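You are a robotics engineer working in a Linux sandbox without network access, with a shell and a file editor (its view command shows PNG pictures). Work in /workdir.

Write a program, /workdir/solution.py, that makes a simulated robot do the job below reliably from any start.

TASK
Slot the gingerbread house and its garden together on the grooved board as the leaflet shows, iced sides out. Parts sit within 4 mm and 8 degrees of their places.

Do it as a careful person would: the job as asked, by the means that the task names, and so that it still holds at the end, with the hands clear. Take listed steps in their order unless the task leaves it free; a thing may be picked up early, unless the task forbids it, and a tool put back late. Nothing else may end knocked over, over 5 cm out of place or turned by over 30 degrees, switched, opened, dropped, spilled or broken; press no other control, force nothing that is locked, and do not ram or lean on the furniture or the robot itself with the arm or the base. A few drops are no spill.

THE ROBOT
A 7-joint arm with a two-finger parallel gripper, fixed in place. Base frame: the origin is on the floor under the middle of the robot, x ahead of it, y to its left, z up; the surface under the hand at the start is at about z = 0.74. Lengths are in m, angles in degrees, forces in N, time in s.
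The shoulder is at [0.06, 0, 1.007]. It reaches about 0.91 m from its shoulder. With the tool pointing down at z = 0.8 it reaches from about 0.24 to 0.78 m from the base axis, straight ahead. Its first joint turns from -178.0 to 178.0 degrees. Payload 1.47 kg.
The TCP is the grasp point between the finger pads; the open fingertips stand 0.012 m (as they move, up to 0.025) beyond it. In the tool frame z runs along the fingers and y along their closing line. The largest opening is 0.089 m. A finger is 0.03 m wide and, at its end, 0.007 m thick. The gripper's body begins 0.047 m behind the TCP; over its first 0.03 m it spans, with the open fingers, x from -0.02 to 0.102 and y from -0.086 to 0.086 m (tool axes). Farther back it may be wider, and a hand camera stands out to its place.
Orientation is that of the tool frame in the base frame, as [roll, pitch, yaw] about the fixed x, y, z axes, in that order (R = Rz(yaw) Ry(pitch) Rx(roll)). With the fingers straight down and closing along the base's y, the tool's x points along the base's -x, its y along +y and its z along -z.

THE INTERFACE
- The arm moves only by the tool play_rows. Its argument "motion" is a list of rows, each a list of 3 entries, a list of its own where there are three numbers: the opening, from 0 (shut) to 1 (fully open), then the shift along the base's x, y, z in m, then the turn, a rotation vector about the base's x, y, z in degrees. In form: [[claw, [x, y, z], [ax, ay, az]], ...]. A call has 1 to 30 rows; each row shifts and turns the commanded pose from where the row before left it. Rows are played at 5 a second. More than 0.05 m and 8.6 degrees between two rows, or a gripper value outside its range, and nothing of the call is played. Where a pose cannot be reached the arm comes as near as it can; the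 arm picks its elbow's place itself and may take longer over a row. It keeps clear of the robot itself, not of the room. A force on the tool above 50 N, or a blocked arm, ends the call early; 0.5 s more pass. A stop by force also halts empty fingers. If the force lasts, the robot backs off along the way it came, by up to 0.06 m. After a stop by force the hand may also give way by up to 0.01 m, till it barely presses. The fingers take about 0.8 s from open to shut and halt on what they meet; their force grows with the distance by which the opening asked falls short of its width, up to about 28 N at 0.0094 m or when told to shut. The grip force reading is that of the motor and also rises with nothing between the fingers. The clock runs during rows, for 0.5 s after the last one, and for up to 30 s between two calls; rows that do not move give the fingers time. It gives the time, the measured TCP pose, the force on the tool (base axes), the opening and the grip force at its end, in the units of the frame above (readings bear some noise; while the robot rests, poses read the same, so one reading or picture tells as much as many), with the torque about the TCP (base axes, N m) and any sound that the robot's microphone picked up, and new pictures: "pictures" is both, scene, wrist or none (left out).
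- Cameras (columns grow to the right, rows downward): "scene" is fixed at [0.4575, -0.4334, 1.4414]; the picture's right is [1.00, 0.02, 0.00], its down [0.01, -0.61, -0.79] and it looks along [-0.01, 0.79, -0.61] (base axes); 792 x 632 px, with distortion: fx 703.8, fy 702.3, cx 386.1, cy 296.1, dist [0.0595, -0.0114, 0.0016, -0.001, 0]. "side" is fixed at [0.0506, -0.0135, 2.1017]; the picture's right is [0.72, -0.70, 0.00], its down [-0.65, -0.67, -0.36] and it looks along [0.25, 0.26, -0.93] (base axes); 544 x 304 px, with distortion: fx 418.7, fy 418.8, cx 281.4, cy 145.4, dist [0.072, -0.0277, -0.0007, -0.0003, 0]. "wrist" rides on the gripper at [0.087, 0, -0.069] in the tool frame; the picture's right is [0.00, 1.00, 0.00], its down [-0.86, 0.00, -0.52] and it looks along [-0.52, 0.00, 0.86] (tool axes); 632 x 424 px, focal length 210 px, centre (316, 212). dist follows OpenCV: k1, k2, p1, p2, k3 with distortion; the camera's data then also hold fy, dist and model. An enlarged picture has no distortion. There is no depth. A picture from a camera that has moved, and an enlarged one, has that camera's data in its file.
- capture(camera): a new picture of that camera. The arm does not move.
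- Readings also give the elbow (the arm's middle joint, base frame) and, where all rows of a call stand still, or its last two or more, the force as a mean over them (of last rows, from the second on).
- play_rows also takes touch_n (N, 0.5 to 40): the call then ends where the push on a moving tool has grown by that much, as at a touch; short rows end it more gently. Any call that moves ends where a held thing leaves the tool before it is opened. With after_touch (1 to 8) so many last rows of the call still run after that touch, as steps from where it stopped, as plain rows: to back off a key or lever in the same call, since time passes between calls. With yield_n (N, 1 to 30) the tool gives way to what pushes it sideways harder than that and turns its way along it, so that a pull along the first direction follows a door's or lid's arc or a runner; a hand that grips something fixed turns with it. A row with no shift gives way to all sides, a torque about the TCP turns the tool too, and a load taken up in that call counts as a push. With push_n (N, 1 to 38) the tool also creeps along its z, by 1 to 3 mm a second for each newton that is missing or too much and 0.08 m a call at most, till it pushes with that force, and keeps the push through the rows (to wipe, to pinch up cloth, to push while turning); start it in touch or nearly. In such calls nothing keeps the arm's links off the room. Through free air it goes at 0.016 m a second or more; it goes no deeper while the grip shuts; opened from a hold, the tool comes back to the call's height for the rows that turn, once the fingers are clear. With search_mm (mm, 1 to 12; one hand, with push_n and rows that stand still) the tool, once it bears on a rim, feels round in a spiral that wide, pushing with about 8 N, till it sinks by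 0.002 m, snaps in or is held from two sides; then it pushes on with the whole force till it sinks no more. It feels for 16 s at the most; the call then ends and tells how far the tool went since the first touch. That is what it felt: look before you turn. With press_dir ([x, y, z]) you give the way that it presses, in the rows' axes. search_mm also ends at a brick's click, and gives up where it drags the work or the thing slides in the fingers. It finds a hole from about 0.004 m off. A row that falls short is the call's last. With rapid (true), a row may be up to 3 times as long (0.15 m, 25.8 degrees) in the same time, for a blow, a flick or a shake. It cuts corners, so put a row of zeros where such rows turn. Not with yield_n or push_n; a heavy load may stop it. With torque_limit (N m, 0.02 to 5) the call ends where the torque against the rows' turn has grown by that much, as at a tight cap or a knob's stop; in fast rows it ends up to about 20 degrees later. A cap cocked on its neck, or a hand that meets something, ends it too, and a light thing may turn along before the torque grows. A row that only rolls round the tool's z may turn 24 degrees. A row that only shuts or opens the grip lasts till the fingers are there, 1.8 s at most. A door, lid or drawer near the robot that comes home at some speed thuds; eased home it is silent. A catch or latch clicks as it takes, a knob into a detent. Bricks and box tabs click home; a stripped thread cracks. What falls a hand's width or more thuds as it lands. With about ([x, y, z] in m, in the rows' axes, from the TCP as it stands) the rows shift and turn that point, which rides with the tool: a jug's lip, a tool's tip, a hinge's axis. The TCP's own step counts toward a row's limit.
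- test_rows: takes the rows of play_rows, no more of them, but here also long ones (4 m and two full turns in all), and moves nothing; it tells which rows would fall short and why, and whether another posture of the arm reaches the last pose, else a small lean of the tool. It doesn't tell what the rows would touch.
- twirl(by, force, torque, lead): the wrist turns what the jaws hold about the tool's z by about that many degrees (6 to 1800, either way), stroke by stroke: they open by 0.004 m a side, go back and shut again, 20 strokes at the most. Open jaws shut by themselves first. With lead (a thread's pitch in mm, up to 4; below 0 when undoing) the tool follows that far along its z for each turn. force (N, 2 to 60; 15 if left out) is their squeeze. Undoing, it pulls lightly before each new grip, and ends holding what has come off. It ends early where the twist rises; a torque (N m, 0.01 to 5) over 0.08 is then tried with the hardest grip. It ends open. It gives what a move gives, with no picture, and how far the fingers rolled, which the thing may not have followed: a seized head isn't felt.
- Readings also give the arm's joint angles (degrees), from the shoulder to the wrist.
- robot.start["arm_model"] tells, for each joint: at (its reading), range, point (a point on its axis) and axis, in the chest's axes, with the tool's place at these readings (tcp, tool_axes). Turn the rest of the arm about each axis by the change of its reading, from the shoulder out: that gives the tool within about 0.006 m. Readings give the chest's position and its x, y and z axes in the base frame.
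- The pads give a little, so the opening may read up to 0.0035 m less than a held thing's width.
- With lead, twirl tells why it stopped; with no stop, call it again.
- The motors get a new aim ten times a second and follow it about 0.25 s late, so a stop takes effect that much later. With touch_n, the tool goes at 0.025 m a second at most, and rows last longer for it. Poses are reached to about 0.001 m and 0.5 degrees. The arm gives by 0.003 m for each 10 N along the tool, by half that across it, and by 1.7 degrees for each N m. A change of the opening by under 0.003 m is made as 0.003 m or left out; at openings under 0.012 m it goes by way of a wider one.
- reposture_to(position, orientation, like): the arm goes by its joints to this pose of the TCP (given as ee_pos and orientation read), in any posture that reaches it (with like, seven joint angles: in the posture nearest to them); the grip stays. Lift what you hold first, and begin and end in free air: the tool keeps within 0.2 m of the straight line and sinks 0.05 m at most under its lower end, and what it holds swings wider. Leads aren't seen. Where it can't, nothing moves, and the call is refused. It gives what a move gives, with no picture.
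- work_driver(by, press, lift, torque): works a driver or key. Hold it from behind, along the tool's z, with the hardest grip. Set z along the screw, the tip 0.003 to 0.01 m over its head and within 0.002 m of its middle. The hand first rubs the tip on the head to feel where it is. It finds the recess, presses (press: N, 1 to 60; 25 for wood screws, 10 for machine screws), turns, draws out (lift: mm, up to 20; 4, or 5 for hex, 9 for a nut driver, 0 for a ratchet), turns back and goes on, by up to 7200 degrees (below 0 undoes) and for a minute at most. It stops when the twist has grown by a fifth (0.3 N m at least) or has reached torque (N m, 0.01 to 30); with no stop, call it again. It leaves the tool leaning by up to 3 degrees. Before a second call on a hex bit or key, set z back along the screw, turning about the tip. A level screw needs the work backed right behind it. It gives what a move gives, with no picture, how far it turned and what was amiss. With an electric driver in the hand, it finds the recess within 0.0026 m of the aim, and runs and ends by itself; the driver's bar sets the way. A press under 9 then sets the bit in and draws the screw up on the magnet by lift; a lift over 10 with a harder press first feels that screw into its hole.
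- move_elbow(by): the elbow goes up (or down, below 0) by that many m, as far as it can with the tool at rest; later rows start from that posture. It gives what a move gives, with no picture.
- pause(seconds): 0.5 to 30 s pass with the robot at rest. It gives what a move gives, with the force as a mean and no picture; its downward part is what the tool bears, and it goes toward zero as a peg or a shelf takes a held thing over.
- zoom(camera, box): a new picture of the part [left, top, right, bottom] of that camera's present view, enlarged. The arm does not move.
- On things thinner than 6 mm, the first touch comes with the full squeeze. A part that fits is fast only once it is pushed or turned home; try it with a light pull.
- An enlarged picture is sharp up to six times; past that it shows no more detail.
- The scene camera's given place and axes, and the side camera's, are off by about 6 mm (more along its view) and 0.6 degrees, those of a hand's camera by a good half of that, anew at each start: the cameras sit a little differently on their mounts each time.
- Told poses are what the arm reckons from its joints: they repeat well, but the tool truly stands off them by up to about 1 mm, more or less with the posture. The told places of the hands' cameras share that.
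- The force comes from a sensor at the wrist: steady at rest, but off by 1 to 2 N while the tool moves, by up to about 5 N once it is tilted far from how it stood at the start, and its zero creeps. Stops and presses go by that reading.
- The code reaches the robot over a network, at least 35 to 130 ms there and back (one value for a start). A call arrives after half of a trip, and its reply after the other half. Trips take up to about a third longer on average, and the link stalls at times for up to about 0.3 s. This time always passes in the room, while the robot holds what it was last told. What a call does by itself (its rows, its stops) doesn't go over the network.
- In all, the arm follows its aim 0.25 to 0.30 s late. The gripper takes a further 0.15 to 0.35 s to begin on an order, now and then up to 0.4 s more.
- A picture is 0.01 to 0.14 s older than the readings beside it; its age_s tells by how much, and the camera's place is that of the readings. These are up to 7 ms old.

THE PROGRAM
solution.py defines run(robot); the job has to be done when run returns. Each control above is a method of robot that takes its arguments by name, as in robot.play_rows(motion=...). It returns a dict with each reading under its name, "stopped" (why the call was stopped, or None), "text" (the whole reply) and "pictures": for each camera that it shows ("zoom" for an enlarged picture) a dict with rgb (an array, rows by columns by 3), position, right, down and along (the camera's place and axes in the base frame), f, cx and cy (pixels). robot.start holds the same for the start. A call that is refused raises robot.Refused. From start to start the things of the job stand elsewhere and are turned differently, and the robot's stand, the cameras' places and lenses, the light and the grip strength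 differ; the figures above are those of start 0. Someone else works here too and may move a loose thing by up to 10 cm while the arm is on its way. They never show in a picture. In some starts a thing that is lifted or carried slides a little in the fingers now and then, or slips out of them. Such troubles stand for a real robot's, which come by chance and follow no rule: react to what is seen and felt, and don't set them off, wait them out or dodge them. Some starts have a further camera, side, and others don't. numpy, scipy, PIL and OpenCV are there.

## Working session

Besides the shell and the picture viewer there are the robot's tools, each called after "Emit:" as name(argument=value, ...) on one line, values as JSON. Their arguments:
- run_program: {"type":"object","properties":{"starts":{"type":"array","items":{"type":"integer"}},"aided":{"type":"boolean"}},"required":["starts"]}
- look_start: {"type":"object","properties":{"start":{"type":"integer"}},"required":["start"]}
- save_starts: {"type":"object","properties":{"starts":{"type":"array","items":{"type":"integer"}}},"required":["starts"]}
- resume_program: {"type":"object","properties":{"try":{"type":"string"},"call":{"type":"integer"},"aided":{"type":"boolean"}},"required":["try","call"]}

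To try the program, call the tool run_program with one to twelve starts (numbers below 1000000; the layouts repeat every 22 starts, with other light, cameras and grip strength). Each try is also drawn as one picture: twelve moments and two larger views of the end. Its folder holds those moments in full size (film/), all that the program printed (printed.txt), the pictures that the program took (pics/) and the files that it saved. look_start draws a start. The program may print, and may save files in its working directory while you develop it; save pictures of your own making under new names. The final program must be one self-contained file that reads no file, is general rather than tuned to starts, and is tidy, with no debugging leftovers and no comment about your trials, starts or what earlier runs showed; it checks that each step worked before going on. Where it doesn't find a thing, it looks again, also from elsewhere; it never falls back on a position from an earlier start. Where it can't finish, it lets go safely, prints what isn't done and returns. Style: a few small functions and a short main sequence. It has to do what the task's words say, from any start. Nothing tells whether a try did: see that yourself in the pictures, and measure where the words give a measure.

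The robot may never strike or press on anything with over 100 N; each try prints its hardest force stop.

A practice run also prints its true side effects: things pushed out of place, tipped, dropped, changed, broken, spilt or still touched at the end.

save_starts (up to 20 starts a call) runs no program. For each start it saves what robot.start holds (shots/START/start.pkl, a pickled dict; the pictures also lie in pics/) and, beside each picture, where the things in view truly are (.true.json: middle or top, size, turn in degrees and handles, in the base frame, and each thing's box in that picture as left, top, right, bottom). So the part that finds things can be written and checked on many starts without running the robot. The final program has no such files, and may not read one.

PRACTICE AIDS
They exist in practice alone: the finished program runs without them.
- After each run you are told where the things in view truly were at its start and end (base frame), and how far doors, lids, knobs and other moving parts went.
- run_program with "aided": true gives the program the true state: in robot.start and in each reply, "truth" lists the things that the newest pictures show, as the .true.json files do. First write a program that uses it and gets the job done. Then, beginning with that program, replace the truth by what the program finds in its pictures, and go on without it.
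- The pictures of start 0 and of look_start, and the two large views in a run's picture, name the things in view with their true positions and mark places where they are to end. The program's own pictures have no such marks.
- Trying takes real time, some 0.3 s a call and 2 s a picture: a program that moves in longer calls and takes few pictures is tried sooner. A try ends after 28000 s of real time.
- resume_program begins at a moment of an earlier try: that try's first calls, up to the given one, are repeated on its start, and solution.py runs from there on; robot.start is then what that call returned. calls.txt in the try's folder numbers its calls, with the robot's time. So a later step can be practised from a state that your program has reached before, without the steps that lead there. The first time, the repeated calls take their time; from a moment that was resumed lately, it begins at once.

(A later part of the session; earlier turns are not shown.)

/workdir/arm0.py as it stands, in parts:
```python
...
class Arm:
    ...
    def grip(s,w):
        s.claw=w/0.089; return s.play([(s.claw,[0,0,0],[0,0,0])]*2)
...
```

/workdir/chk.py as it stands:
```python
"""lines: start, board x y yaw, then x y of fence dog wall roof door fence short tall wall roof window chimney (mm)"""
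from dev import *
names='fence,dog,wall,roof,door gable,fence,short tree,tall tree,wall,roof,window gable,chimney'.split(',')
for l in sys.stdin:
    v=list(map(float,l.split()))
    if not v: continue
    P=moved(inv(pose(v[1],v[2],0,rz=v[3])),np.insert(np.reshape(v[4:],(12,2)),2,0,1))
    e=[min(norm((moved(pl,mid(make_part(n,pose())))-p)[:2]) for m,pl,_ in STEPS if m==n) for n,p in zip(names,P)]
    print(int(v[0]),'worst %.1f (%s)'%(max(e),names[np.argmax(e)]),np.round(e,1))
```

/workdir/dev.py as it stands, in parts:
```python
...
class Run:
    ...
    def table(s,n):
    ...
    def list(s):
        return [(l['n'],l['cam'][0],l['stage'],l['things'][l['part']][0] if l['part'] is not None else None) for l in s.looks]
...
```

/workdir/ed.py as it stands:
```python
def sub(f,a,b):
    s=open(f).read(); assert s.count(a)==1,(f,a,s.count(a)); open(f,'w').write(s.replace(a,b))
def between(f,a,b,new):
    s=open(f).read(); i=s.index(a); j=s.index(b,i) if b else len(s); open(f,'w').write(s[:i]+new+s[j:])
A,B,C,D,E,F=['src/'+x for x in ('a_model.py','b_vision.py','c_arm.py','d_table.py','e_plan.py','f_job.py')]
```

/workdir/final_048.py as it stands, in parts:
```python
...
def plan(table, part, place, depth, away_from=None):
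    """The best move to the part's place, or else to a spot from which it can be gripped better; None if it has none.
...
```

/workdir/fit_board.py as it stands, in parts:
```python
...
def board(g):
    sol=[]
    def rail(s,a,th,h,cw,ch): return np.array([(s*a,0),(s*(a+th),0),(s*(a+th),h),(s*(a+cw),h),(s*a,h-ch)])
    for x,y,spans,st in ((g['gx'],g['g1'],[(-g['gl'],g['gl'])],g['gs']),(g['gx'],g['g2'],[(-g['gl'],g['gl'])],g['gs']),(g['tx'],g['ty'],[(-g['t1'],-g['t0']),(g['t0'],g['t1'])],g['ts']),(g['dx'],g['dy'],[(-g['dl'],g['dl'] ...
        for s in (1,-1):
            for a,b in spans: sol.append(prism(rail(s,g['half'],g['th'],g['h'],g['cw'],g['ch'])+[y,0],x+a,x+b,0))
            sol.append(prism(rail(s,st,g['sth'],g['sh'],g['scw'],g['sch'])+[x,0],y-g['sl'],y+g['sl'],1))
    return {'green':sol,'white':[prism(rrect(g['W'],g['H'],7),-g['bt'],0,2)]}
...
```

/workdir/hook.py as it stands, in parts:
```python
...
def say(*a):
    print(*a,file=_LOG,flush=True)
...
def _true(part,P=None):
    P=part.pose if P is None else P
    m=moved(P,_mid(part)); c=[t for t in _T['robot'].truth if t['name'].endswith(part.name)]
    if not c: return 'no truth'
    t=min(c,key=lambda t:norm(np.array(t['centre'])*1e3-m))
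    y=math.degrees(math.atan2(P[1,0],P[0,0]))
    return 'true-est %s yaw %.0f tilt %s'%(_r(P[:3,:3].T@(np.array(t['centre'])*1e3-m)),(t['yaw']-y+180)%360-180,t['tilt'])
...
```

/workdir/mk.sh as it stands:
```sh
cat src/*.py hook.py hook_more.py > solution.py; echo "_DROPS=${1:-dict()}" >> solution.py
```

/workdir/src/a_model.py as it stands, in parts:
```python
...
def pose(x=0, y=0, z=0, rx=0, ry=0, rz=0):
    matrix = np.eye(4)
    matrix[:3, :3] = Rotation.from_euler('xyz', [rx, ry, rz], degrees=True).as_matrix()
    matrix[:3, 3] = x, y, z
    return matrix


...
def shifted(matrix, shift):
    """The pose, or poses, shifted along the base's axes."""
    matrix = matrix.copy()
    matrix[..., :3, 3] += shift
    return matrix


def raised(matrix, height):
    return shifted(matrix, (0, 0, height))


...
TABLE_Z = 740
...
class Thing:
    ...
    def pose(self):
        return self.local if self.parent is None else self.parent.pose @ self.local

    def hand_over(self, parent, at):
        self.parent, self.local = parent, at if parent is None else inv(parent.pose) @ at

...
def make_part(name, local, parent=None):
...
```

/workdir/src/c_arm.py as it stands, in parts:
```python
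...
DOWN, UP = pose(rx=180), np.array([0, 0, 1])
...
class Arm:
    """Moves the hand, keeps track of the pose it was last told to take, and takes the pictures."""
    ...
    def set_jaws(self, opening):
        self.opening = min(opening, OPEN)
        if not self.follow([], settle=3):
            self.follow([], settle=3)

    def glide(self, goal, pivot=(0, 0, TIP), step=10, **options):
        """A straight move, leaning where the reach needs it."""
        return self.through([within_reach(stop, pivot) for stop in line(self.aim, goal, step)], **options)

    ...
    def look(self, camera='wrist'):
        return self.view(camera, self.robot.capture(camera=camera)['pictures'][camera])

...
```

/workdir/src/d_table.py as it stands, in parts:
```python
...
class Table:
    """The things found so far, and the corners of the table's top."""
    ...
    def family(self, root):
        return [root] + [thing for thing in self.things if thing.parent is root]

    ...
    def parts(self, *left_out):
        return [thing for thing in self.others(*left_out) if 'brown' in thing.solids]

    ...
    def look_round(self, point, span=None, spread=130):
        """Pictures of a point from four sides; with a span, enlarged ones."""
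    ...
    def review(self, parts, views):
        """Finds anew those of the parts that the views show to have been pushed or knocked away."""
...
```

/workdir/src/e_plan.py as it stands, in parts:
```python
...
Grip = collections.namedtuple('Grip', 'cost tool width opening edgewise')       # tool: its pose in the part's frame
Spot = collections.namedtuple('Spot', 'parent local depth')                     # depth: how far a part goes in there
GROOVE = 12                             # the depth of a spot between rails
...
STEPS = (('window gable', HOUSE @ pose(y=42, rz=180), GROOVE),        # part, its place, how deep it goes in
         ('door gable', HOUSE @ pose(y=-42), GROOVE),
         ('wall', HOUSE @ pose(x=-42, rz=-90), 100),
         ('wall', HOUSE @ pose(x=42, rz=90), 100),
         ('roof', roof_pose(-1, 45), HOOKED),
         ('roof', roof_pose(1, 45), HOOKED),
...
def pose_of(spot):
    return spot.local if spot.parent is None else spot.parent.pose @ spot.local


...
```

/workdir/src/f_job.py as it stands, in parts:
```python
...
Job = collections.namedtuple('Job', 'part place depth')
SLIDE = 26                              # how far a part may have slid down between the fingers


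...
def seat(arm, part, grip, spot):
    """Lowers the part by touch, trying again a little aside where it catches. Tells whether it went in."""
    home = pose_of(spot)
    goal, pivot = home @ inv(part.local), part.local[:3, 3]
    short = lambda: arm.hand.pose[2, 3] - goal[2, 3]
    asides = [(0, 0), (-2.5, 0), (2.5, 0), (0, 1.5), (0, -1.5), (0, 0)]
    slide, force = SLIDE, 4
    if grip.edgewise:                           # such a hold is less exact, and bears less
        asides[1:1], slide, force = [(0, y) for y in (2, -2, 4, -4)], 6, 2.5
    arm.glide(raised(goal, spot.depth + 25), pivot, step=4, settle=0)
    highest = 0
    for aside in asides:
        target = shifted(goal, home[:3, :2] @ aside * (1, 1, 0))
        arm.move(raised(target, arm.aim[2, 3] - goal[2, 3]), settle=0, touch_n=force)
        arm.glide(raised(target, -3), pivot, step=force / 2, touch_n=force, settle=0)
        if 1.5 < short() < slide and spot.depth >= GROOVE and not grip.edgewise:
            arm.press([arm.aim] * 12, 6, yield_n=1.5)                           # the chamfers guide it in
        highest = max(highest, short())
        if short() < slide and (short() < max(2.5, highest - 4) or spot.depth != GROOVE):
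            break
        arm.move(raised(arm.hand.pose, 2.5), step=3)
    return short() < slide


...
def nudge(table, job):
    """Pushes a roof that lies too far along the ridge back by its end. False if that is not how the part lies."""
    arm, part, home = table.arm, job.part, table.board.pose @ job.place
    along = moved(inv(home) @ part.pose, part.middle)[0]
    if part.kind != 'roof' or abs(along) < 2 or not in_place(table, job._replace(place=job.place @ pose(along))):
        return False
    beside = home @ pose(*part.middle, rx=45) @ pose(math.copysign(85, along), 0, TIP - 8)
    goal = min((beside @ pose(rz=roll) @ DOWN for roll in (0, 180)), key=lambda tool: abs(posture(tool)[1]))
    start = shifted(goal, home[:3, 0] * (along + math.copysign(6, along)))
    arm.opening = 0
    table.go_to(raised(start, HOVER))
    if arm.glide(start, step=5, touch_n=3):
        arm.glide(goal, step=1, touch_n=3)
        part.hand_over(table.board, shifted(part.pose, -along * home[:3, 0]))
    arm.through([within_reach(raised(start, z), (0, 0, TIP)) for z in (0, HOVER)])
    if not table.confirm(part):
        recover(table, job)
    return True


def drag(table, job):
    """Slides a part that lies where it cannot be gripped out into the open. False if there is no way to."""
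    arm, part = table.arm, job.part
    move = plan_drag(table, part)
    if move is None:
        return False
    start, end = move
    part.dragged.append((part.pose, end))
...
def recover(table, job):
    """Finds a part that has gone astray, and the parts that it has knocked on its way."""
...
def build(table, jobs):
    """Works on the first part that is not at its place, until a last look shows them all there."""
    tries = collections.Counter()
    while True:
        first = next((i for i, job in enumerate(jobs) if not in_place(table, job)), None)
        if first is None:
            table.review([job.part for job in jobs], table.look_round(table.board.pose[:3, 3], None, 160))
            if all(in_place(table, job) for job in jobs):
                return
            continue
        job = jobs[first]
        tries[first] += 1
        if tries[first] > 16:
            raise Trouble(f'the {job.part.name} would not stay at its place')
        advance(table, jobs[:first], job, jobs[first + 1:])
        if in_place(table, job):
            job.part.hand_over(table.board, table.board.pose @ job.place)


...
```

View /workdir/pics/v.png

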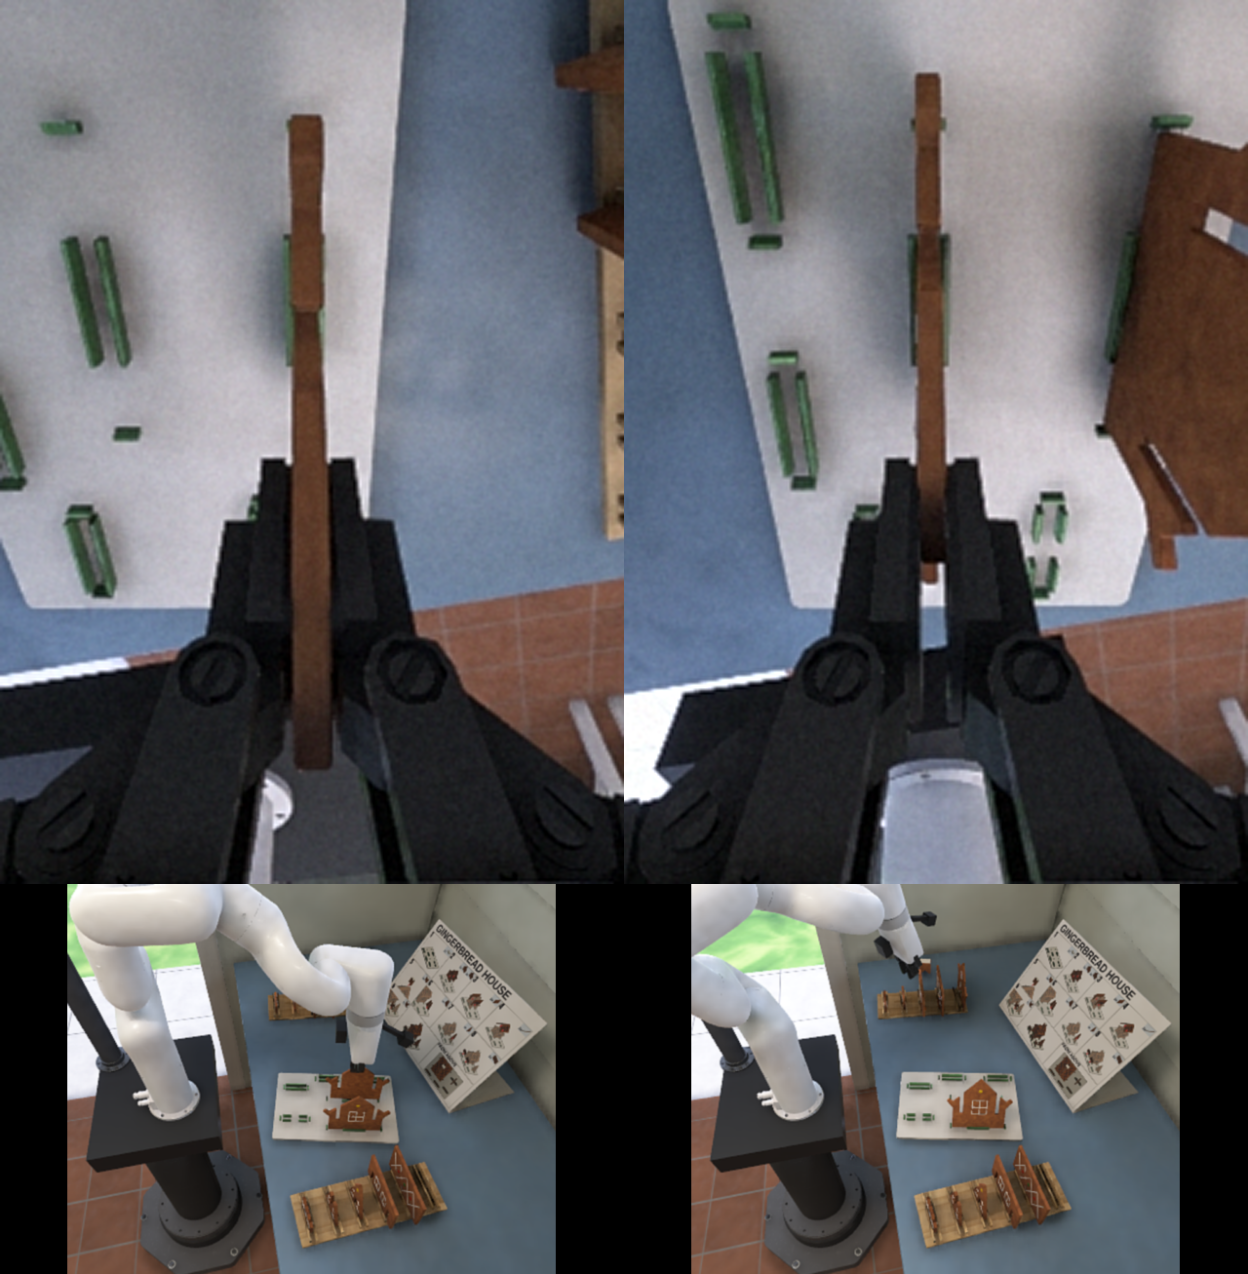

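```bash
cd /workdir; cp solution.py final_053.py; cat > solution.py <<'E'
def run(robot):
    r=robot.pause(seconds=0.5); print({k:r[k] for k in ('ee_pos','orientation','width','grasp_force','wrist_force')})
    for cam in ('wrist','scene'):
        r=robot.capture(camera=cam)
        for t in r['truth']:
            if 'gable' in t['name'] or 'rack' in t['name'] or 'board' in t['name']: print(cam,t['name'],t['centre'],t['yaw'],t['tilt'],t.get('size'))
E
```

```text
(no output)
```

Emit:
resume_program(try="053_start19", call=45, aided=true)

```text
start 19: the program ran to its end; ended at 105 s after 3 calls; force stops 0; side effects: gb front is still touched; picture: runs/054_start19/film.png
truly, at the start (base frame, m): grooved board middle [0.455, -0.104, 0.749], turned 167.0 degrees; gingerbread fence middle [0.368, 0.29, 0.767], turned -97.0 degrees; gingerbread dog middle [0.424, 0.283, 0.778], turned -97.0 degrees; gingerbread wall middle [0.48, 0.277, 0.787], turned -97.0 degrees; gingerbread roof middle [0.536, 0.271, 0.79], turned -97.0 degrees; gingerbread door gable middle [0.592, 0.264, 0.815], turned -97.0 degrees; gingerbread fence middle [0.332, -0.362, 0.767], turned -87.0 degrees; gingerbread short tree middle [0.385, -0.36, 0.781], turned -87.0 degrees; gingerbread tall tree middle [0.438, -0.357, 0.797], turned -87.0 degrees; gingerbread wall middle [0.491, -0.354, 0.787], turned -87.0 degrees; gingerbread roof middle [0.544, -0.351, 0.79], turned -87.0 degrees; gingerbread window gable middle [0.597, -0.349, 0.815], turned -87.0 degrees; gingerbread chimney middle [0.479, 0.453, 0.762], turned 163.0 degrees; cooling rack middle [0.48, 0.277, 0.75], turned -97.0 degrees
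truly, at the end (base frame, m): grooved board middle [0.455, -0.104, 0.749], turned 167.0 degrees; gingerbread fence middle [0.368, 0.29, 0.767], turned -97.0 degrees; gingerbread dog middle [0.424, 0.283, 0.778], turned -97.0 degrees; gingerbread wall middle [0.48, 0.277, 0.787], turned -97.0 degrees; gingerbread roof middle [0.536, 0.271, 0.79], turned -97.0 degrees; gingerbread door gable middle [0.508, -0.099, 0.827], turned 167.0 degrees; gingerbread fence middle [0.332, -0.362, 0.767], turned -87.0 degrees; gingerbread short tree middle [0.385, -0.36, 0.781], turned -87.0 degrees; gingerbread tall tree middle [0.438, -0.357, 0.797], turned -87.0 degrees; gingerbread wall middle [0.491, -0.354, 0.787], turned -87.0 degrees; gingerbread roof middle [0.544, -0.351, 0.79], turned -87.0 degrees; gingerbread window gable middle [0.483, -0.18, 0.817], turned -13.0 degrees; gingerbread chimney middle [0.479, 0.453, 0.762], turned 163.0 degrees; cooling rack middle [0.464, -0.356, 0.75], turned -87.0 degrees; leaflet middle [0.794, 0.043, 0.873], turned -82.0 degrees; cooling rack middle [0.48, 0.277, 0.75], turned -97.0 degrees
{'ee_pos': [0.5032, -0.0972, 0.8993], 'orientation': [180.0, 0.0, -13.5], 'width': 0.0057, 'grasp_force': 26.9, 'wrist_force': [-0.1, 0.0, -0.5]}
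wrist grooved board [0.455, -0.104, 0.749] 167.0 0 [0.3, 0.2, 0.019]
wrist gingerbread door gable [0.508, -0.099, 0.827] 167.0 0 [0.154, 0.007, 0.135]
wrist gingerbread window gable [0.483, -0.18, 0.817] -13.0 0 [0.154, 0.007, 0.135]
wrist cooling rack [0.464, -0.356, 0.75] -87.0 0 [0.11, 0.315, 0.02]
wrist cooling rack [0.48, 0.277, 0.75] -97.0 0 [0.11, 0.275, 0.02]
scene grooved board [0.455, -0.104, 0.749] 167.0 0 [0.3, 0.2, 0.019]
scene gingerbread door gable [0.508, -0.099, 0.827] 167.0 0 [0.154, 0.007, 0.135]
scene gingerbread window gable [0.483, -0.18, 0.817] -13.0 0 [0.154, 0.007, 0.135]
scene cooling rack [0.464, -0.356, 0.75] -87.0 0 [0.11, 0.315, 0.02]
scene cooling rack [0.48, 0.277, 0.75] -97.0 0 [0.11, 0.275, 0.02]
```

Emit:
resume_program(try="053_start19", call=48, aided=true)

```text
start 19: the program ran to its end; ended at 108 s after 3 calls; force stops 0; side effects: gb front is still touched; picture: runs/055_start19/film.png
truly, at the start (base frame, m): grooved board middle [0.455, -0.104, 0.749], turned 167.0 degrees; gingerbread fence middle [0.368, 0.29, 0.767], turned -97.0 degrees; gingerbread dog middle [0.424, 0.283, 0.778], turned -97.0 degrees; gingerbread wall middle [0.48, 0.277, 0.787], turned -97.0 degrees; gingerbread roof middle [0.536, 0.271, 0.79], turned -97.0 degrees; gingerbread door gable middle [0.592, 0.264, 0.815], turned -97.0 degrees; gingerbread fence middle [0.332, -0.362, 0.767], turned -87.0 degrees; gingerbread short tree middle [0.385, -0.36, 0.781], turned -87.0 degrees; gingerbread tall tree middle [0.438, -0.357, 0.797], turned -87.0 degrees; gingerbread wall middle [0.491, -0.354, 0.787], turned -87.0 degrees; gingerbread roof middle [0.544, -0.351, 0.79], turned -87.0 degrees; gingerbread window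 gable middle [0.597, -0.349, 0.815], turned -87.0 degrees; gingerbread chimney middle [0.479, 0.453, 0.762], turned 163.0 degrees; cooling rack middle [0.48, 0.277, 0.75], turned -97.0 degrees
truly, at the end (base frame, m): grooved board middle [0.455, -0.104, 0.749], turned 167.0 degrees; gingerbread fence middle [0.368, 0.29, 0.767], turned -97.0 degrees; gingerbread dog middle [0.424, 0.283, 0.778], turned -97.0 degrees; gingerbread wall middle [0.48, 0.277, 0.787], turned -97.0 degrees; gingerbread roof middle [0.536, 0.271, 0.79], turned -97.0 degrees; gingerbread door gable middle [0.508, -0.099, 0.824], turned 167.0 degrees; gingerbread fence middle [0.332, -0.362, 0.767], turned -87.0 degrees; gingerbread short tree middle [0.385, -0.36, 0.781], turned -87.0 degrees; gingerbread tall tree middle [0.438, -0.357, 0.797], turned -87.0 degrees; gingerbread wall middle [0.491, -0.354, 0.787], turned -87.0 degrees; gingerbread roof middle [0.544, -0.351, 0.79], turned -87.0 degrees; gingerbread window gable middle [0.483, -0.18, 0.817], turned -13.0 degrees; gingerbread chimney middle [0.479, 0.453, 0.762], turned 163.0 degrees; cooling rack middle [0.464, -0.356, 0.75], turned -87.0 degrees; leaflet middle [0.794, 0.043, 0.873], turned -82.0 degrees; cooling rack middle [0.48, 0.277, 0.75], turned -97.0 degrees
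{'ee_pos': [0.5032, -0.0973, 0.8963], 'orientation': [180.0, -0.1, -13.5], 'width': 0.0057, 'grasp_force': 26.9, 'wrist_force': [0.1, -0.1, 1.0]}
wrist grooved board [0.455, -0.104, 0.749] 167.0 0 [0.3, 0.2, 0.019]
wrist gingerbread door gable [0.508, -0.099, 0.824] 167.0 0 [0.154, 0.007, 0.135]
wrist gingerbread window gable [0.483, -0.18, 0.817] -13.0 0 [0.154, 0.007, 0.135]
wrist cooling rack [0.464, -0.356, 0.75] -87.0 0 [0.11, 0.315, 0.02]
wrist cooling rack [0.48, 0.277, 0.75] -97.0 0 [0.11, 0.275, 0.02]
scene grooved board [0.455, -0.104, 0.749] 167.0 0 [0.3, 0.2, 0.019]
scene gingerbread door gable [0.508, -0.099, 0.824] 167.0 0 [0.154, 0.007, 0.135]
scene gingerbread window gable [0.483, -0.18, 0.817] -13.0 0 [0.154, 0.007, 0.135]
scene cooling rack [0.464, -0.356, 0.75] -87.0 0 [0.11, 0.315, 0.02]
scene cooling rack [0.48, 0.277, 0.75] -97.0 0 [0.11, 0.275, 0.02]
```

Emit:
resume_program(try="053_start19", call=43, aided=true)

```text
start 19: the program ran to its end; ended at 100 s after 3 calls; force stops 0; side effects: gb front is still touched; picture: runs/056_start19/film.png
truly, at the start (base frame, m): grooved board middle [0.455, -0.104, 0.749], turned 167.0 degrees; gingerbread fence middle [0.368, 0.29, 0.767], turned -97.0 degrees; gingerbread dog middle [0.424, 0.283, 0.778], turned -97.0 degrees; gingerbread wall middle [0.48, 0.277, 0.787], turned -97.0 degrees; gingerbread roof middle [0.536, 0.271, 0.79], turned -97.0 degrees; gingerbread door gable middle [0.592, 0.264, 0.815], turned -97.0 degrees; gingerbread fence middle [0.332, -0.362, 0.767], turned -87.0 degrees; gingerbread short tree middle [0.385, -0.36, 0.781], turned -87.0 degrees; gingerbread tall tree middle [0.438, -0.357, 0.797], turned -87.0 degrees; gingerbread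 wall middle [0.491, -0.354, 0.787], turned -87.0 degrees; gingerbread roof middle [0.544, -0.351, 0.79], turned -87.0 degrees; gingerbread window gable middle [0.597, -0.349, 0.815], turned -87.0 degrees; gingerbread chimney middle [0.479, 0.453, 0.762], turned 163.0 degrees; cooling rack middle [0.48, 0.277, 0.75], turned -97.0 degrees
truly, at the end (base frame, m): grooved board middle [0.455, -0.104, 0.749], turned 167.0 degrees; gingerbread fence middle [0.368, 0.29, 0.767], turned -97.0 degrees; gingerbread dog middle [0.424, 0.283, 0.778], turned -97.0 degrees; gingerbread wall middle [0.48, 0.277, 0.787], turned -97.0 degrees; gingerbread roof middle [0.536, 0.271, 0.79], turned -97.0 degrees; gingerbread door gable middle [0.592, 0.264, 0.83], turned -96.0 degrees; gingerbread fence middle [0.332, -0.362, 0.767], turned -87.0 degrees; gingerbread short tree middle [0.385, -0.36, 0.781], turned -87.0 degrees; gingerbread tall tree middle [0.438, -0.357, 0.797], turned -87.0 degrees; gingerbread wall middle [0.491, -0.354, 0.787], turned -87.0 degrees; gingerbread roof middle [0.544, -0.351, 0.79], turned -87.0 degrees; gingerbread window gable middle [0.483, -0.18, 0.817], turned -13.0 degrees; gingerbread chimney middle [0.479, 0.453, 0.762], turned 163.0 degrees; cooling rack middle [0.48, 0.277, 0.75], turned -97.0 degrees; leaflet middle [0.794, 0.043, 0.873], turned -82.0 degrees
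{'ee_pos': [0.5916, 0.2646, 0.8695], 'orientation': [-179.5, -0.2, 83.6], 'width': 0.0057, 'grasp_force': 27.1, 'wrist_force': [-0.2, -0.1, -0.6]}
wrist grooved board [0.455, -0.104, 0.749] 167.0 0 [0.3, 0.2, 0.019]
wrist gingerbread door gable [0.592, 0.264, 0.83] -96.0 0 [0.154, 0.007, 0.135]
wrist gingerbread window gable [0.483, -0.18, 0.817] -13.0 0 [0.154, 0.007, 0.135]
wrist cooling rack [0.48, 0.277, 0.75] -97.0 0 [0.11, 0.275, 0.02]
scene grooved board [0.455, -0.104, 0.749] 167.0 0 [0.3, 0.2, 0.019]
scene gingerbread door gable [0.592, 0.264, 0.83] -96.0 0 [0.154, 0.007, 0.135]
scene gingerbread window gable [0.483, -0.18, 0.817] -13.0 0 [0.154, 0.007, 0.135]
scene cooling rack [0.48, 0.277, 0.75] -97.0 0 [0.11, 0.275, 0.02]
```

Emit:
resume_program(try="053_start19", call=66, aided=true)

```text
start 19: the program ran to its end; ended at 131 s after 3 calls; force stops 0; side effects: gb front broken; gb front is still touched; picture: runs/057_start19/film.png
truly, at the start (base frame, m): grooved board middle [0.455, -0.104, 0.749], turned 167.0 degrees; gingerbread fence middle [0.368, 0.29, 0.767], turned -97.0 degrees; gingerbread dog middle [0.424, 0.283, 0.778], turned -97.0 degrees; gingerbread wall middle [0.48, 0.277, 0.787], turned -97.0 degrees; gingerbread roof middle [0.536, 0.271, 0.79], turned -97.0 degrees; gingerbread door gable middle [0.592, 0.264, 0.815], turned -97.0 degrees; gingerbread fence middle [0.332, -0.362, 0.767], turned -87.0 degrees; gingerbread short tree middle [0.385, -0.36, 0.781], turned -87.0 degrees; gingerbread tall tree middle [0.438, -0.357, 0.797], turned -87.0 degrees; gingerbread wall middle [0.491, -0.354, 0.787], turned -87.0 degrees; gingerbread roof middle [0.544, -0.351, 0.79], turned -87.0 degrees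; gingerbread window gable middle [0.597, -0.349, 0.815], turned -87.0 degrees; gingerbread chimney middle [0.479, 0.453, 0.762], turned 163.0 degrees; cooling rack middle [0.48, 0.277, 0.75], turned -97.0 degrees
truly, at the end (base frame, m): grooved board middle [0.456, -0.099, 0.749], turned 167.0 degrees; gingerbread fence middle [0.354, 0.298, 0.767], turned -95.0 degrees; gingerbread dog middle [0.41, 0.292, 0.778], turned -95.0 degrees; gingerbread wall middle [0.466, 0.287, 0.787], turned -95.0 degrees; gingerbread roof middle [0.522, 0.282, 0.79], turned -95.0 degrees; gingerbread door gable middle [0.592, 0.27, 0.825], turned -97.0 degrees; gingerbread fence middle [0.332, -0.362, 0.767], turned -87.0 degrees; gingerbread short tree middle [0.385, -0.36, 0.781], turned -87.0 degrees; gingerbread tall tree middle [0.438, -0.357, 0.797], turned -87.0 degrees; gingerbread wall middle [0.491, -0.354, 0.787], turned -87.0 degrees; gingerbread roof middle [0.544, -0.351, 0.79], turned -87.0 degrees; gingerbread window gable middle [0.49, -0.151, 0.814], turned -13.0 degrees; gingerbread chimney middle [0.479, 0.453, 0.762], turned 163.0 degrees; cooling rack middle [0.466, 0.288, 0.75], turned -95.0 degrees; leaflet middle [0.794, 0.043, 0.873], turned -82.0 degrees
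{'ee_pos': [0.5917, 0.2651, 0.8974], 'orientation': [-179.5, -0.2, 83.4], 'width': 0.0053, 'grasp_force': 26.7, 'wrist_force': [-0.2, -0.2, -0.4]}
wrist grooved board [0.456, -0.099, 0.749] 167.0 0 [0.3, 0.2, 0.019]
wrist gingerbread door gable [0.592, 0.27, 0.825] -97.0 0 [0.154, 0.007, 0.135]
wrist gingerbread window gable [0.49, -0.151, 0.814] -13.0 22 [0.154, 0.007, 0.135]
wrist cooling rack [0.466, 0.288, 0.75] -95.0 0 [0.11, 0.275, 0.02]
scene grooved board [0.456, -0.099, 0.749] 167.0 0 [0.3, 0.2, 0.019]
scene gingerbread door gable [0.592, 0.27, 0.825] -97.0 0 [0.154, 0.007, 0.135]
scene gingerbread window gable [0.49, -0.151, 0.814] -13.0 22 [0.154, 0.007, 0.135]
scene cooling rack [0.466, 0.288, 0.75] -95.0 0 [0.11, 0.275, 0.02]
```

```bash
cd /workdir; python3 - <<'E'
import glob,re
for f in sorted(glob.glob('runs/0[2-5]*/dev.log')):
    L=open(f).read().splitlines(); name=plan=None; seq=[]
    def flush():
        if seq and plan and ' F' in plan and seq[-1][1][2]>4.5: print(f[5:16],name,plan.strip(),'|',' '.join('%s%.0f'%(k[0],v[2]) for k,v in seq),'|',after[:90])
    after=''
    for l in L:
        if l.startswith('=='): name=l[3:].split(' n=')[0]
        m=re.match(r'\s+(touch|no touch|pressed).*\[(.*)\]',l)
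        if m: seq.append((m[1],list(map(float,m[2].split()))))
        elif seq and not l.startswith('   !'):
            after=l.strip(); flush(); seq=[]
        if l.startswith('  plan'): plan=l
E
grep -n "def carry" -A32 final_048.py
```

```text
029_start0/ wall plan F40 > board 50 depth 100 | t24 p22 | measure n=160 wall 0.86 true-est [-0.6 -0.5 2.6] yaw 0 tilt 0
030_start5/ door gable plan F31 > board 10 depth 12 | t9 p9 t8 p6 t6 p5 | measure n=155 door gable 0.85 true-est [0.2 -0.0 1.4] yaw -0 tilt 0
031_start1/ wall plan F0 > board 0 depth 100 | t8 p8 | measure n=128 wall 0.95 true-est [-0.2 0.4 1.9] yaw 0 tilt 0
031_start1/ roof plan F20 > board 24 depth 10 | t13 | measure n=175 roof 0.94 true-est [0.6 0.0 0.1] yaw 0 tilt 45
032_start5/ door gable plan F0 > board 0 depth 12 | t14 p15 t15 p15 t16 p15 t15 p14 t15 p14 t15 p15 | measure n=102 door gable 0.88 true-est [-0.4 -0.2 1.2] yaw -0 tilt 0
032_start6/ short tree plan F30 > board 30 depth 12 | t12 p11 t12 p11 t12 p11 t12 p11 t12 p11 t12 p11 | measure n=269 short tree 0.95 true-est [0.3 -0.7 1.5] yaw 0 tilt 0
033_start32 wall plan F0 > board 0 depth 100 | t50 t11 p11 | measure n=127 wall 0.96 true-est [-0.4 0.2 1.2] yaw 0 tilt 0
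037_start51 door gable plan F20 > board 20 depth 12 | t7 p6 t7 p6 t7 p6 t7 p6 t6 p6 t9 p9 | measure n=80 door gable 0.93 true-est [0.2 0.1 1.4] yaw -1 tilt 0
037_start54 dog plan F10 > board 10 depth 12 | t8 p8 t9 p8 t8 p8 t9 p8 t9 p8 t9 p8 | measure n=432 dog 0.77 true-est [-0.2 -0.3 1.8] yaw -0 tilt 0
039_start67 window gable plan F41 > board 40 depth 12 | t6 p5 t6 p5 t6 p5 t6 p5 t6 p5 t5 p5 | measure n=61 window gable 0.82 no truth
042_start54 short tree plan F11 > board 0 depth 12 | t9 p9 t9 p9 t9 p9 t9 p9 t9 p9 t9 p9 | measure n=259 short tree 0.96 true-est [-0.5 0.7 1.3] yaw 180 tilt 0
047_start32 wall plan F13 > board 0 depth 100 | t39 t39 t39 t39 t39 t39 | measure n=384 rack 0.85 true-est [-1.9 -0.5 0.0] yaw 180 tilt 167
047_start32 wall plan F13 > board 0 depth 100 | t38 t38 t38 t38 t38 t38 | measure n=428 rack 0.85 true-est [-1.4 -0.0 1.2] yaw 180 tilt 167
047_start32 wall plan F13 > board 0 depth 100 | t45 t45 t45 t45 t45 t45 | measure n=472 rack 0.88 true-est [-1.7 -0.9 -6.2] yaw 180 tilt 167
047_start32 wall plan F13 > board 0 depth 100 | t14 p6 t6 p6 t6 p6 t6 p6 t7 p6 t7 p7 | measure n=507 wall 0.82 true-est [0.6 0.3 -0.3] yaw 179 tilt 166
047_start32 wall plan F13 > board 0 depth 100 | t39 t39 t39 t39 t39 t39 | measure n=538 rack 0.83 true-est [-1.0 -0.1 0.4] yaw 180 tilt 167
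047_start32 wall plan F13 > board 0 depth 100 | t39 t39 t39 t39 t39 t39 | measure n=582 rack 0.87 true-est [-0.9 -0.5 0.2] yaw -180 tilt 167
047_start32 wall plan F14 > board 0 depth 100 | t38 t39 t39 t38 t38 t38 | measure n=626 rack 0.88 true-est [-0.7 -0.5 0.5] yaw -180 tilt 167
047_start32 wall plan F14 > board 0 depth 100 | t38 t38 t38 t38 t38 t39 | measure n=670 rack 0.89 true-est [-0.4 -0.3 0.5] yaw -180 tilt 167
047_start32 wall plan F14 > board 0 depth 100 | t39 t39 t38 t39 t39 t39 | measure n=714 rack 0.87 true-est [-1.0 -0.1 -5.8] yaw 180 tilt 167
047_start32 wall plan F14 > board 0 depth 100 | t15 p6 t7 p6 t7 p6 t7 p6 t7 p6 t7 p6 | measure n=749 wall 0.82 true-est [-0.0 0.4 -0.4] yaw -180 tilt 166
047_start32 wall plan F14 > board 0 depth 100 | t39 t39 t39 t39 t39 t39 | measure n=780 rack 0.88 true-est [-0.8 -0.8 0.4] yaw 180 tilt 167
047_start32 wall plan F14 > board 0 depth 100 | t38 t39 t38 t38 t38 t39 | measure n=824 rack 0.88 true-est [-1.3 -0.5 0.6] yaw 180 tilt 167
047_start32 wall plan F14 > board 0 depth 100 | t39 t38 t38 t38 t38 t39 | measure n=868 rack 0.90 true-est [-1.4 -0.0 0.6] yaw -180 tilt 167
047_start32 wall plan F14 > board 0 depth 100 | t38 t38 t38 t38 t38 t38 | measure n=912 rack 0.86 true-est [-1.3 -0.4 -8.8] yaw 180 tilt 166
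047_start32 wall plan F14 > board 0 depth 100 | t20 p20 t20 p10 | measure n=930 wall 0.81 true-est [0.1 -0.6 0.3] yaw 180 tilt 166
047_start32 wall plan F14 > board 0 depth 100 | t38 t39 t39 t38 t39 t39 | measure n=961 rack 0.88 true-est [-0.3 -0.4 0.7] yaw 180 tilt 166
047_start54 wall plan F0 > board 0 depth 100 | t6 p6 | measure n=86 wall 0.95 true-est [-0.3 -0.5 1.5] yaw 0 tilt 0
047_start54 roof plan F0 > board 14 depth 10 | t23 | measure n=133 roof 0.95 true-est [-1.0 -0.6 0.1] yaw -0 tilt 45
047_start54 dog plan F10 > board 10 depth 12 | t14 p14 t14 p14 t14 p14 t14 p13 t14 p14 t14 p13 | measure n=721 dog 0.66 true-est [0.4 -0.3 1.9] yaw 0 tilt 7
047_start66 window gable plan F20 > board 0 depth 12 | t16 p14 t15 p14 t15 p14 t15 p15 t15 p13 t16 p14 | measure n=209 window gable 0.11 true-est [-0.4 -26.0 -55.8] yaw 0 tilt 73
049_start13 window gable plan F10 > board 10 depth 12 | t14 p13 t13 p13 t14 p13 t13 p12 t13 p13 t13 p13 | measure n=60 window gable 0.97 true-est [-0.5 -0.0 1.0] yaw -0 tilt 0
049_start15 wall plan F0 > board 0 depth 100 | t15 p13 | measure n=85 wall 0.92 true-est [-0.2 -1.0 1.4] yaw 0 tilt 0
049_start15 wall plan F0 > board 0 depth 100 | t5 p5 | measure n=110 wall 0.98 true-est [0.6 -0.4 1.2] yaw 0 tilt 0
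049_start16 window gable plan F20 > board 20 depth 12 | t9 p9 t9 p8 t9 p9 t9 p9 t8 p9 t9 p9 | measure n=59 window gable 0.85 true-est [0.1 -0.2 1.1] yaw -0 tilt 0
050_start16 door gable plan F0 > board 0 depth 12 | t6 p6 t7 p6 t7 p6 t7 p6 t7 p6 t6 p6 | measure n=82 door gable 0.89 no truth
050_start16 wall plan F0 > board 0 depth 100 | t5 p5 | measure n=130 wall 0.93 no truth
051_start35 door gable plan F0 > board 0 depth 12 | t30 t30 t26 t26 p25 | measure n=94 door gable 0.95 true-est [-0.8 0.3 0.5] yaw 0 tilt 0
051_start36 tall tree plan F10 > board 10 depth 67 | t7 p7 | measure n=234 tall tree 0.93 true-est [-1.1 0.5 1.8] yaw -1 tilt 0
051_start37 wall plan F0 > board 0 depth 100 | t7 p6 | measure n=139 wall 0.98 true-est [-0.1 -1.5 1.1] yaw -0 tilt 0
1480:def carry(table, part, grip, spot):
1481-    """Brings the held part over a spot, no higher than the things on the way ask for, and measures it there."""
1482-    arm = table.arm
1483-    for looks_left in (3, 2, 1, 0):
1484-        seen_at = pose_of(spot)
1485-        above = raised(seen_at @ inv(part.local), spot.depth + 30)
1486-        pivot = moved(part.local, part.middle * grip.edgewise)
1487-        cloud = table.cloud(above, part, radius=900)
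1488-        things = cKDTree(cloud)
1489-        for height in np.arange(max(arm.aim[2, 3], above[2, 3]), 1100, 15):
1490-            way = crossing(arm.aim, above, height, pivot)
1491-            points = np.vstack([moved(tool @ part.local, part.cloud[::4]) for tool in way])
1492-            if (points[:, 2].min() > TABLE_Z + 30 and things.query(points, distance_upper_bound=22)[0].min() > 22
1493-                    and all(clearance(tool, arm.width, cloud) > 20 for tool in way)):
1494-                break
1495-        arm.travel(above, height, pivot)
1496-        if grip.edgewise:                       # a part may swing between pads that hold only its edges
1497-            tool = arm.hand.pose
1498-            met = fit([arm.look()], table.things, {arm.hand: (2, 0, 2, 0, 5, 0)}, (14, 7, 3))[part]
1499-            held, arm.hand.local = part.pose, tool
1500-            if met > 0.5:
1501-                part.hand_over(arm.hand, held)
1502-        if not (spot.parent and looks_left) or table.track(spot.parent) and max(apart(seen_at, pose_of(spot))) < 6:
1503-            return
1504-
1505-
1506-def seat(arm, part, grip, spot):
1507-    """Lowers the part by touch, trying again a little aside where it catches. Tells whether it went in."""
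1508-    home = pose_of(spot)
1509-    goal, pivot = home @ inv(part.local), part.local[:3, 3]
1510-    short = lambda: arm.hand.pose[2, 3] - goal[2, 3]
1511-    asides = [(0, 0), (-2.5, 0), (2.5, 0), (0, 1.5), (0, -1.5), (0, 0)]
1512-    slide, force = SLIDE, 4
```

```bash
cd /workdir; python3 - <<'E'
from ed import *
sub(F,"SLIDE = 26                              # how far a part may have slid down between the fingers\n",
"""SLIDE = 45                              # how far a part may have slid down between the fingers
CAUGHT = 30                             # a slotted part that stops higher up than this may be caught on its mate
""")
sub(F,"spot.depth + 30)\n","spot.depth + SLIDE)\n")
sub(F,"above[2, 3]), 1100, 15):","above[2, 3]), 1100, 10):")
sub(F,"""            if (points[:, 2].min() > TABLE_Z + 30 and things.query(points, distance_upper_bound=22)[0].min() > 22
""","""            points = np.vstack([points, points - (SLIDE - 20) * UP])
            if (points[:, 2].min() > TABLE_Z + 19 and things.query(points, distance_upper_bound=19)[0].min() > 19
""")
between(F,"    asides = [(0, 0), (-2.5, 0)","        arm.glide(raised(target, -3)","""    asides = [(0, 0), (-2.5, 0), (2.5, 0), (0, 1.5), (0, -1.5), (-5, 0), (5, 0), (0, 0)]
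    slide, force = CAUGHT if spot.depth > GROOVE else SLIDE, 4
    if grip.edgewise:                           # such a hold is less exact, and bears less
        asides[1:1], slide, force = [(0, y) for y in (2, -2, 4, -4)], 6, 2.5
    highest = 0
    for aside in asides:
        target = shifted(goal, home[:3, :2] @ aside * (1, 1, 0))
        arm.glide(raised(target, arm.aim[2, 3] - goal[2, 3]), pivot, settle=0, touch_n=force)
""")
sub(F,"""        recover(table, job)
    nudge(table, job)
    return True
""","""        recover(table, job)
    if spot is origin:
        look_over(table)
    nudge(table, job)
    return True


def look_over(table):
    \"\"\"Looks at the board from four sides, and finds anew those of its parts that are not as they were left.\"\"\"
    table.review(table.family(table.board)[1:], table.look_round(table.board.pose[:3, 3], None, 160))
""")
sub(F,"""            table.review([job.part for job in jobs], table.look_round(table.board.pose[:3, 3], None, 160))
""","""            look_over(table)
""")
E
grep -n "def seat" -A26 src/f_job.py; grep -n "def build" -A20 src/f_job.py
```

```text
73:def seat(arm, part, grip, spot):
74-    """Lowers the part by touch, trying again a little aside where it catches. Tells whether it went in."""
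75-    home = pose_of(spot)
76-    goal, pivot = home @ inv(part.local), part.local[:3, 3]
77-    short = lambda: arm.hand.pose[2, 3] - goal[2, 3]
78-    asides = [(0, 0), (-2.5, 0), (2.5, 0), (0, 1.5), (0, -1.5), (-5, 0), (5, 0), (0, 0)]
79-    slide, force = CAUGHT if spot.depth > GROOVE else SLIDE, 4
80-    if grip.edgewise:                           # such a hold is less exact, and bears less
81-        asides[1:1], slide, force = [(0, y) for y in (2, -2, 4, -4)], 6, 2.5
82-    highest = 0
83-    for aside in asides:
84-        target = shifted(goal, home[:3, :2] @ aside * (1, 1, 0))
85-        arm.glide(raised(target, arm.aim[2, 3] - goal[2, 3]), pivot, settle=0, touch_n=force)
86-        arm.glide(raised(target, -3), pivot, step=force / 2, touch_n=force, settle=0)
87-        if 1.5 < short() < slide and spot.depth >= GROOVE and not grip.edgewise:
88-            arm.press([arm.aim] * 12, 6, yield_n=1.5)                           # the chamfers guide it in
89-        highest = max(highest, short())
90-        if short() < slide and (short() < max(2.5, highest - 4) or spot.depth != GROOVE):
91-            break
92-        arm.move(raised(arm.hand.pose, 2.5), step=3)
93-    return short() < slide
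94-
95-
96-def lay_roof(arm, roof, home):
97-    """Lets a roof that stands in the hooks lean on the inner finger, and draws that finger to the ridge."""
98-    arm.set_jaws(22)
99-    arm.move(raised(arm.aim, max(0, TIP - 22 - moved(roof.local, roof.cloud)[:, 2].min())), step=4)
254:def build(table, jobs):
255-    """Works on the first part that is not at its place, until a last look shows them all there."""
256-    tries = collections.Counter()
257-    while True:
258-        first = next((i for i, job in enumerate(jobs) if not in_place(table, job)), None)
259-        if first is None:
260-            look_over(table)
261-            if all(in_place(table, job) for job in jobs):
262-                return
263-            continue
264-        job = jobs[first]
265-        tries[first] += 1
266-        if tries[first] > 16:
267-            raise Trouble(f'the {job.part.name} would not stay at its place')
268-        advance(table, jobs[:first], job, jobs[first + 1:])
269-        if in_place(table, job):
270-            job.part.hand_over(table.board, table.board.pose @ job.place)
271-
272-
273-def allot(table):
274-    """Gives each step its part, the nearer of two that are alike first."""
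```

```bash
cd /workdir; python3 - <<'E'
from ed import *
sub(F,"(0, -1.5), (-5, 0), (5, 0), (0, 0)]","(0, -1.5), (0, 0)]")
sub(F,"""    for aside in asides:
        target = shifted(goal, home[:3, :2] @ aside * (1, 1, 0))
""","""    for along, across in asides:
        if spot.depth == GROOVE:
            along *= max(1, highest / 20)       # a part that has slid far down may have slid aside too
        target = shifted(goal, home[:3, :2] @ (along, across) * (1, 1, 0))
""")
sub(F,"""    \"\"\"Looks at the board from four sides, and finds anew those of its parts that are not as they were left.\"\"\"
    table.review(table.family(table.board)[1:], table.look_round(table.board.pose[:3, 3], None, 160))
""","""    \"\"\"Looks at the board from four sides, and finds anew the unracked parts that are not as they were left.\"\"\"
    unracked = [part for part in table.parts() if part.parent in (None, table.board)]
    table.review(unracked, table.look_round(table.board.pose[:3, 3], None, 160))
""")
E
awk 'length>120' src/*.py; cat t_plan.py | head -50; python3 chk.py <<'E'
17 467 265 -53 340 300 489 153 435 349 440 344 426 290 413 204 562 214 563 214 485 283 481 289 493 341 480 331
18 486 339 -133.5 501 470 379 300 564 386 559 379 504 384 418 384 452 237 452 236 507 324 512 330 566 326 554 338
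20 452 187 -52.6 324 223 473 76 419 272 424 267 411 213 399 127 548 136 548 137 470 206 466 212 478 264 465 254
21 517 249 143 649 250 467 350 572 177 566 182 564 236 553 322 412 273 413 274 505 229 512 223 514 169 524 183
E
```

```text
from dev import *
def table_at(s,k):
    """the table of start s with the first k steps done; gives table, part, step"""
    things,corners,walls=pickle.load(open(f'/tmp/table{s}.pkl','rb'))
    arm,V,tr=survey_data(s); arm.can_go=lambda *a:True
    t=Table(arm); t.corners,t.walls=corners,walls
    t.things=[t.board]+make_rack(*RACKS[0])+make_rack(*RACKS[1])+[make_leaflet(),make_part('chimney',pose())]
    for x,(n,l) in zip(t.things,things): assert n==x.name; x.local=l
    spare=sorted(t.things,key=lambda x:to_polar(x.pose)[1])
    for i,(name,place,depth) in enumerate(STEPS):
        part=next(x for x in spare if x.name==name); spare.remove(part)
        if i==k: return t,part,STEPS[i]
        part.parent,part.local=t.board,place
def tilt(T): return round(math.degrees(math.acos(-T[2,2].clip(-1,1))))
def chain(t,part,step):
    out=[]
    for _ in range(6):
        m=plan(t,part,*step[1:])
        if m is None:
            try: st,end=plan_drag(t,part)
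            except Trouble: return out+['FAIL']
            out.append('drag%d/%d'%(tilt(st),norm((end-part.pose)[:2,3]))); part.hand_over(None,end); continue
        grip,start,spot=m
        P=pose_of(spot); final=spot.parent is t.board and norm((spot.local-step[1])[:3,3])<12 and (part.kind=='roof' and spot.depth==10 or any(apart(spot.local,step[1]@a)[1]<4.5 for a in alike(part)))
        kind='home' if final else 'bed' if spot.parent is None else spot.parent.name[0]+('up' if abs(P[2,2])>.9 else 'side')
        out.append('%s%d>%s%d'%('E' if grip.edgewise else 'F',tilt(start),kind,tilt(P@grip.tool)))
        if final: return out
        part.hand_over(spot.parent,left_at(part,spot))
        if spot.parent is not None:
            z=P[:3,1]; ax=np.cross(z,(0,0,1)); part.hand_over(spot.parent,turned(P,ax/norm(ax)*-math.degrees(math.asin(z[2])),moved(P,part.middle)*(1,1,0)+(0,0,755)))
    return out+['LOOP']
if __name__=='__main__':
  if sys.argv[1]=='plain':
    for s in map(int,sys.argv[2:]):
        t0=time.time(); print(s,*[chain(*table_at(s,k))[0].replace('home','') for k in range(12)],'%.0fs'%(time.time()-t0),flush=True)
  else:
    rng=np.random.default_rng(int(sys.argv[1]))
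    for i in range(int(sys.argv[2])):
        s=rng.integers(11); k=i%12; t,part,step=table_at(s,k); t0=time.time()
        a=part.pose[:2,3]; b=(t.board.pose@step[1])[:2,3]
        tree=cKDTree(t.cloud(t.board.pose,part,radius=900))
        for _ in range(200):
            xy=a+(b-a)*rng.random()+rng.normal(size=2)*50
            L=pose(rx=rng.choice((90,-90)),rz=rng.uniform(0,360))@pose(*-part.middle)
            if len(sys.argv)>3:
                o=np.array(OUTLINES[part.kind],np.float32); h=cv2.convexHull(o)[:,0]; com=inside(o,2).mean(0); ok=[]
                for p,q in zip(h,np.roll(h,-1,0)):
                    d=(q-p)/norm(q-p)
                    if 3<(com-p)@d<norm(q-p)-3:
                        nn=np.array([d[1],-d[0]]); nn*=np.sign(nn@(com-p)); ok.append(math.degrees(math.atan2(-nn[0],nn[1])))
17 worst 1.2 (fence) [0.7 0.7 0.7 1.  0.8 1.2 0.2 1.1 0.6 0.6 0.5 0.2]
18 worst 1.2 (tall tree) [0.8 0.8 1.1 0.4 0.9 0.9 0.8 1.2 0.8 0.5 0.6 1.1]
20 worst 2.0 (roof) [1.4 1.3 0.7 2.  0.6 1.5 0.9 0.9 1.4 1.4 0.6 1.1]
21 worst 2.4 (tall tree) [0.3 1.4 0.7 1.  1.  0.2 1.  2.4 1.9 1.5 1.5 1.5]
```

```bash
cd /workdir; sh mk.sh; cat >> solution.py <<'E'

def _run(robot):
    robot.start=robot.play_rows(motion=[[0,[0,0,0.015],[0,0,0]]]+[[0,[0,0,0],[0,0,0]]]*2,pictures='both')
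    arm=Arm(robot); arm.opening=0; arm.load=True; t=Table(arm); t.board.local=pose(455,-104,750,rz=166.5); t.things=[t.board]
    part=make_part('door gable',pose()); t.things.append(part); _T['part']=part
    spot=Spot(t.board,STEPS[1][1],GROOVE); at=pose_of(spot); at[:3,3]=(502.9,-97.1,arm.hand.pose[2,3]-107.3)
    part.hand_over(arm.hand,at); t.board.local=shifted(t.board.local,(at-pose_of(spot))[:3,3]*(1,1,0))
    ok=seat(arm,part,Grip(0,None,7,27,False),spot); say('seat',ok)
    arm.load=False; arm.set_jaws(19); arm.glide(raised(arm.aim,55),step=5); arm.look('scene'); say(_true(part))
E
```

```text
(no output)
```

Emit:
resume_program(try="053_start19", call=45, aided=true)

```text
start 19: the program ran to its end; ended at 131 s after 15 calls; force stops 0; side effects: none; picture: runs/058_start19/film.png
truly, at the start (base frame, m): grooved board middle [0.455, -0.104, 0.749], turned 167.0 degrees; gingerbread fence middle [0.368, 0.29, 0.767], turned -97.0 degrees; gingerbread dog middle [0.424, 0.283, 0.778], turned -97.0 degrees; gingerbread wall middle [0.48, 0.277, 0.787], turned -97.0 degrees; gingerbread roof middle [0.536, 0.271, 0.79], turned -97.0 degrees; gingerbread door gable middle [0.592, 0.264, 0.815], turned -97.0 degrees; gingerbread fence middle [0.332, -0.362, 0.767], turned -87.0 degrees; gingerbread short tree middle [0.385, -0.36, 0.781], turned -87.0 degrees; gingerbread tall tree middle [0.438, -0.357, 0.797], turned -87.0 degrees; gingerbread wall middle [0.491, -0.354, 0.787], turned -87.0 degrees; gingerbread roof middle [0.544, -0.351, 0.79], turned -87.0 degrees; gingerbread window gable middle [0.597, -0.349, 0.815], turned -87.0 degrees; gingerbread chimney middle [0.479, 0.453, 0.762], turned 163.0 degrees; cooling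 rack middle [0.48, 0.277, 0.75], turned -97.0 degrees
truly, at the end (base frame, m): grooved board middle [0.455, -0.104, 0.749], turned 167.0 degrees; gingerbread fence middle [0.368, 0.29, 0.767], turned -97.0 degrees; gingerbread dog middle [0.424, 0.283, 0.778], turned -97.0 degrees; gingerbread wall middle [0.48, 0.277, 0.787], turned -97.0 degrees; gingerbread roof middle [0.536, 0.271, 0.79], turned -97.0 degrees; gingerbread door gable middle [0.504, -0.098, 0.817], turned 166.0 degrees; gingerbread fence middle [0.332, -0.362, 0.767], turned -87.0 degrees; gingerbread short tree middle [0.385, -0.36, 0.781], turned -87.0 degrees; gingerbread tall tree middle [0.438, -0.357, 0.797], turned -87.0 degrees; gingerbread wall middle [0.491, -0.354, 0.787], turned -87.0 degrees; gingerbread roof middle [0.544, -0.351, 0.79], turned -87.0 degrees; gingerbread window gable middle [0.483, -0.18, 0.817], turned -13.0 degrees; gingerbread chimney middle [0.479, 0.453, 0.762], turned 163.0 degrees; cooling rack middle [0.464, -0.356, 0.75], turned -87.0 degrees; leaflet middle [0.794, 0.043, 0.873], turned -82.0 degrees; cooling rack middle [0.48, 0.277, 0.75], turned -97.0 degrees
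```

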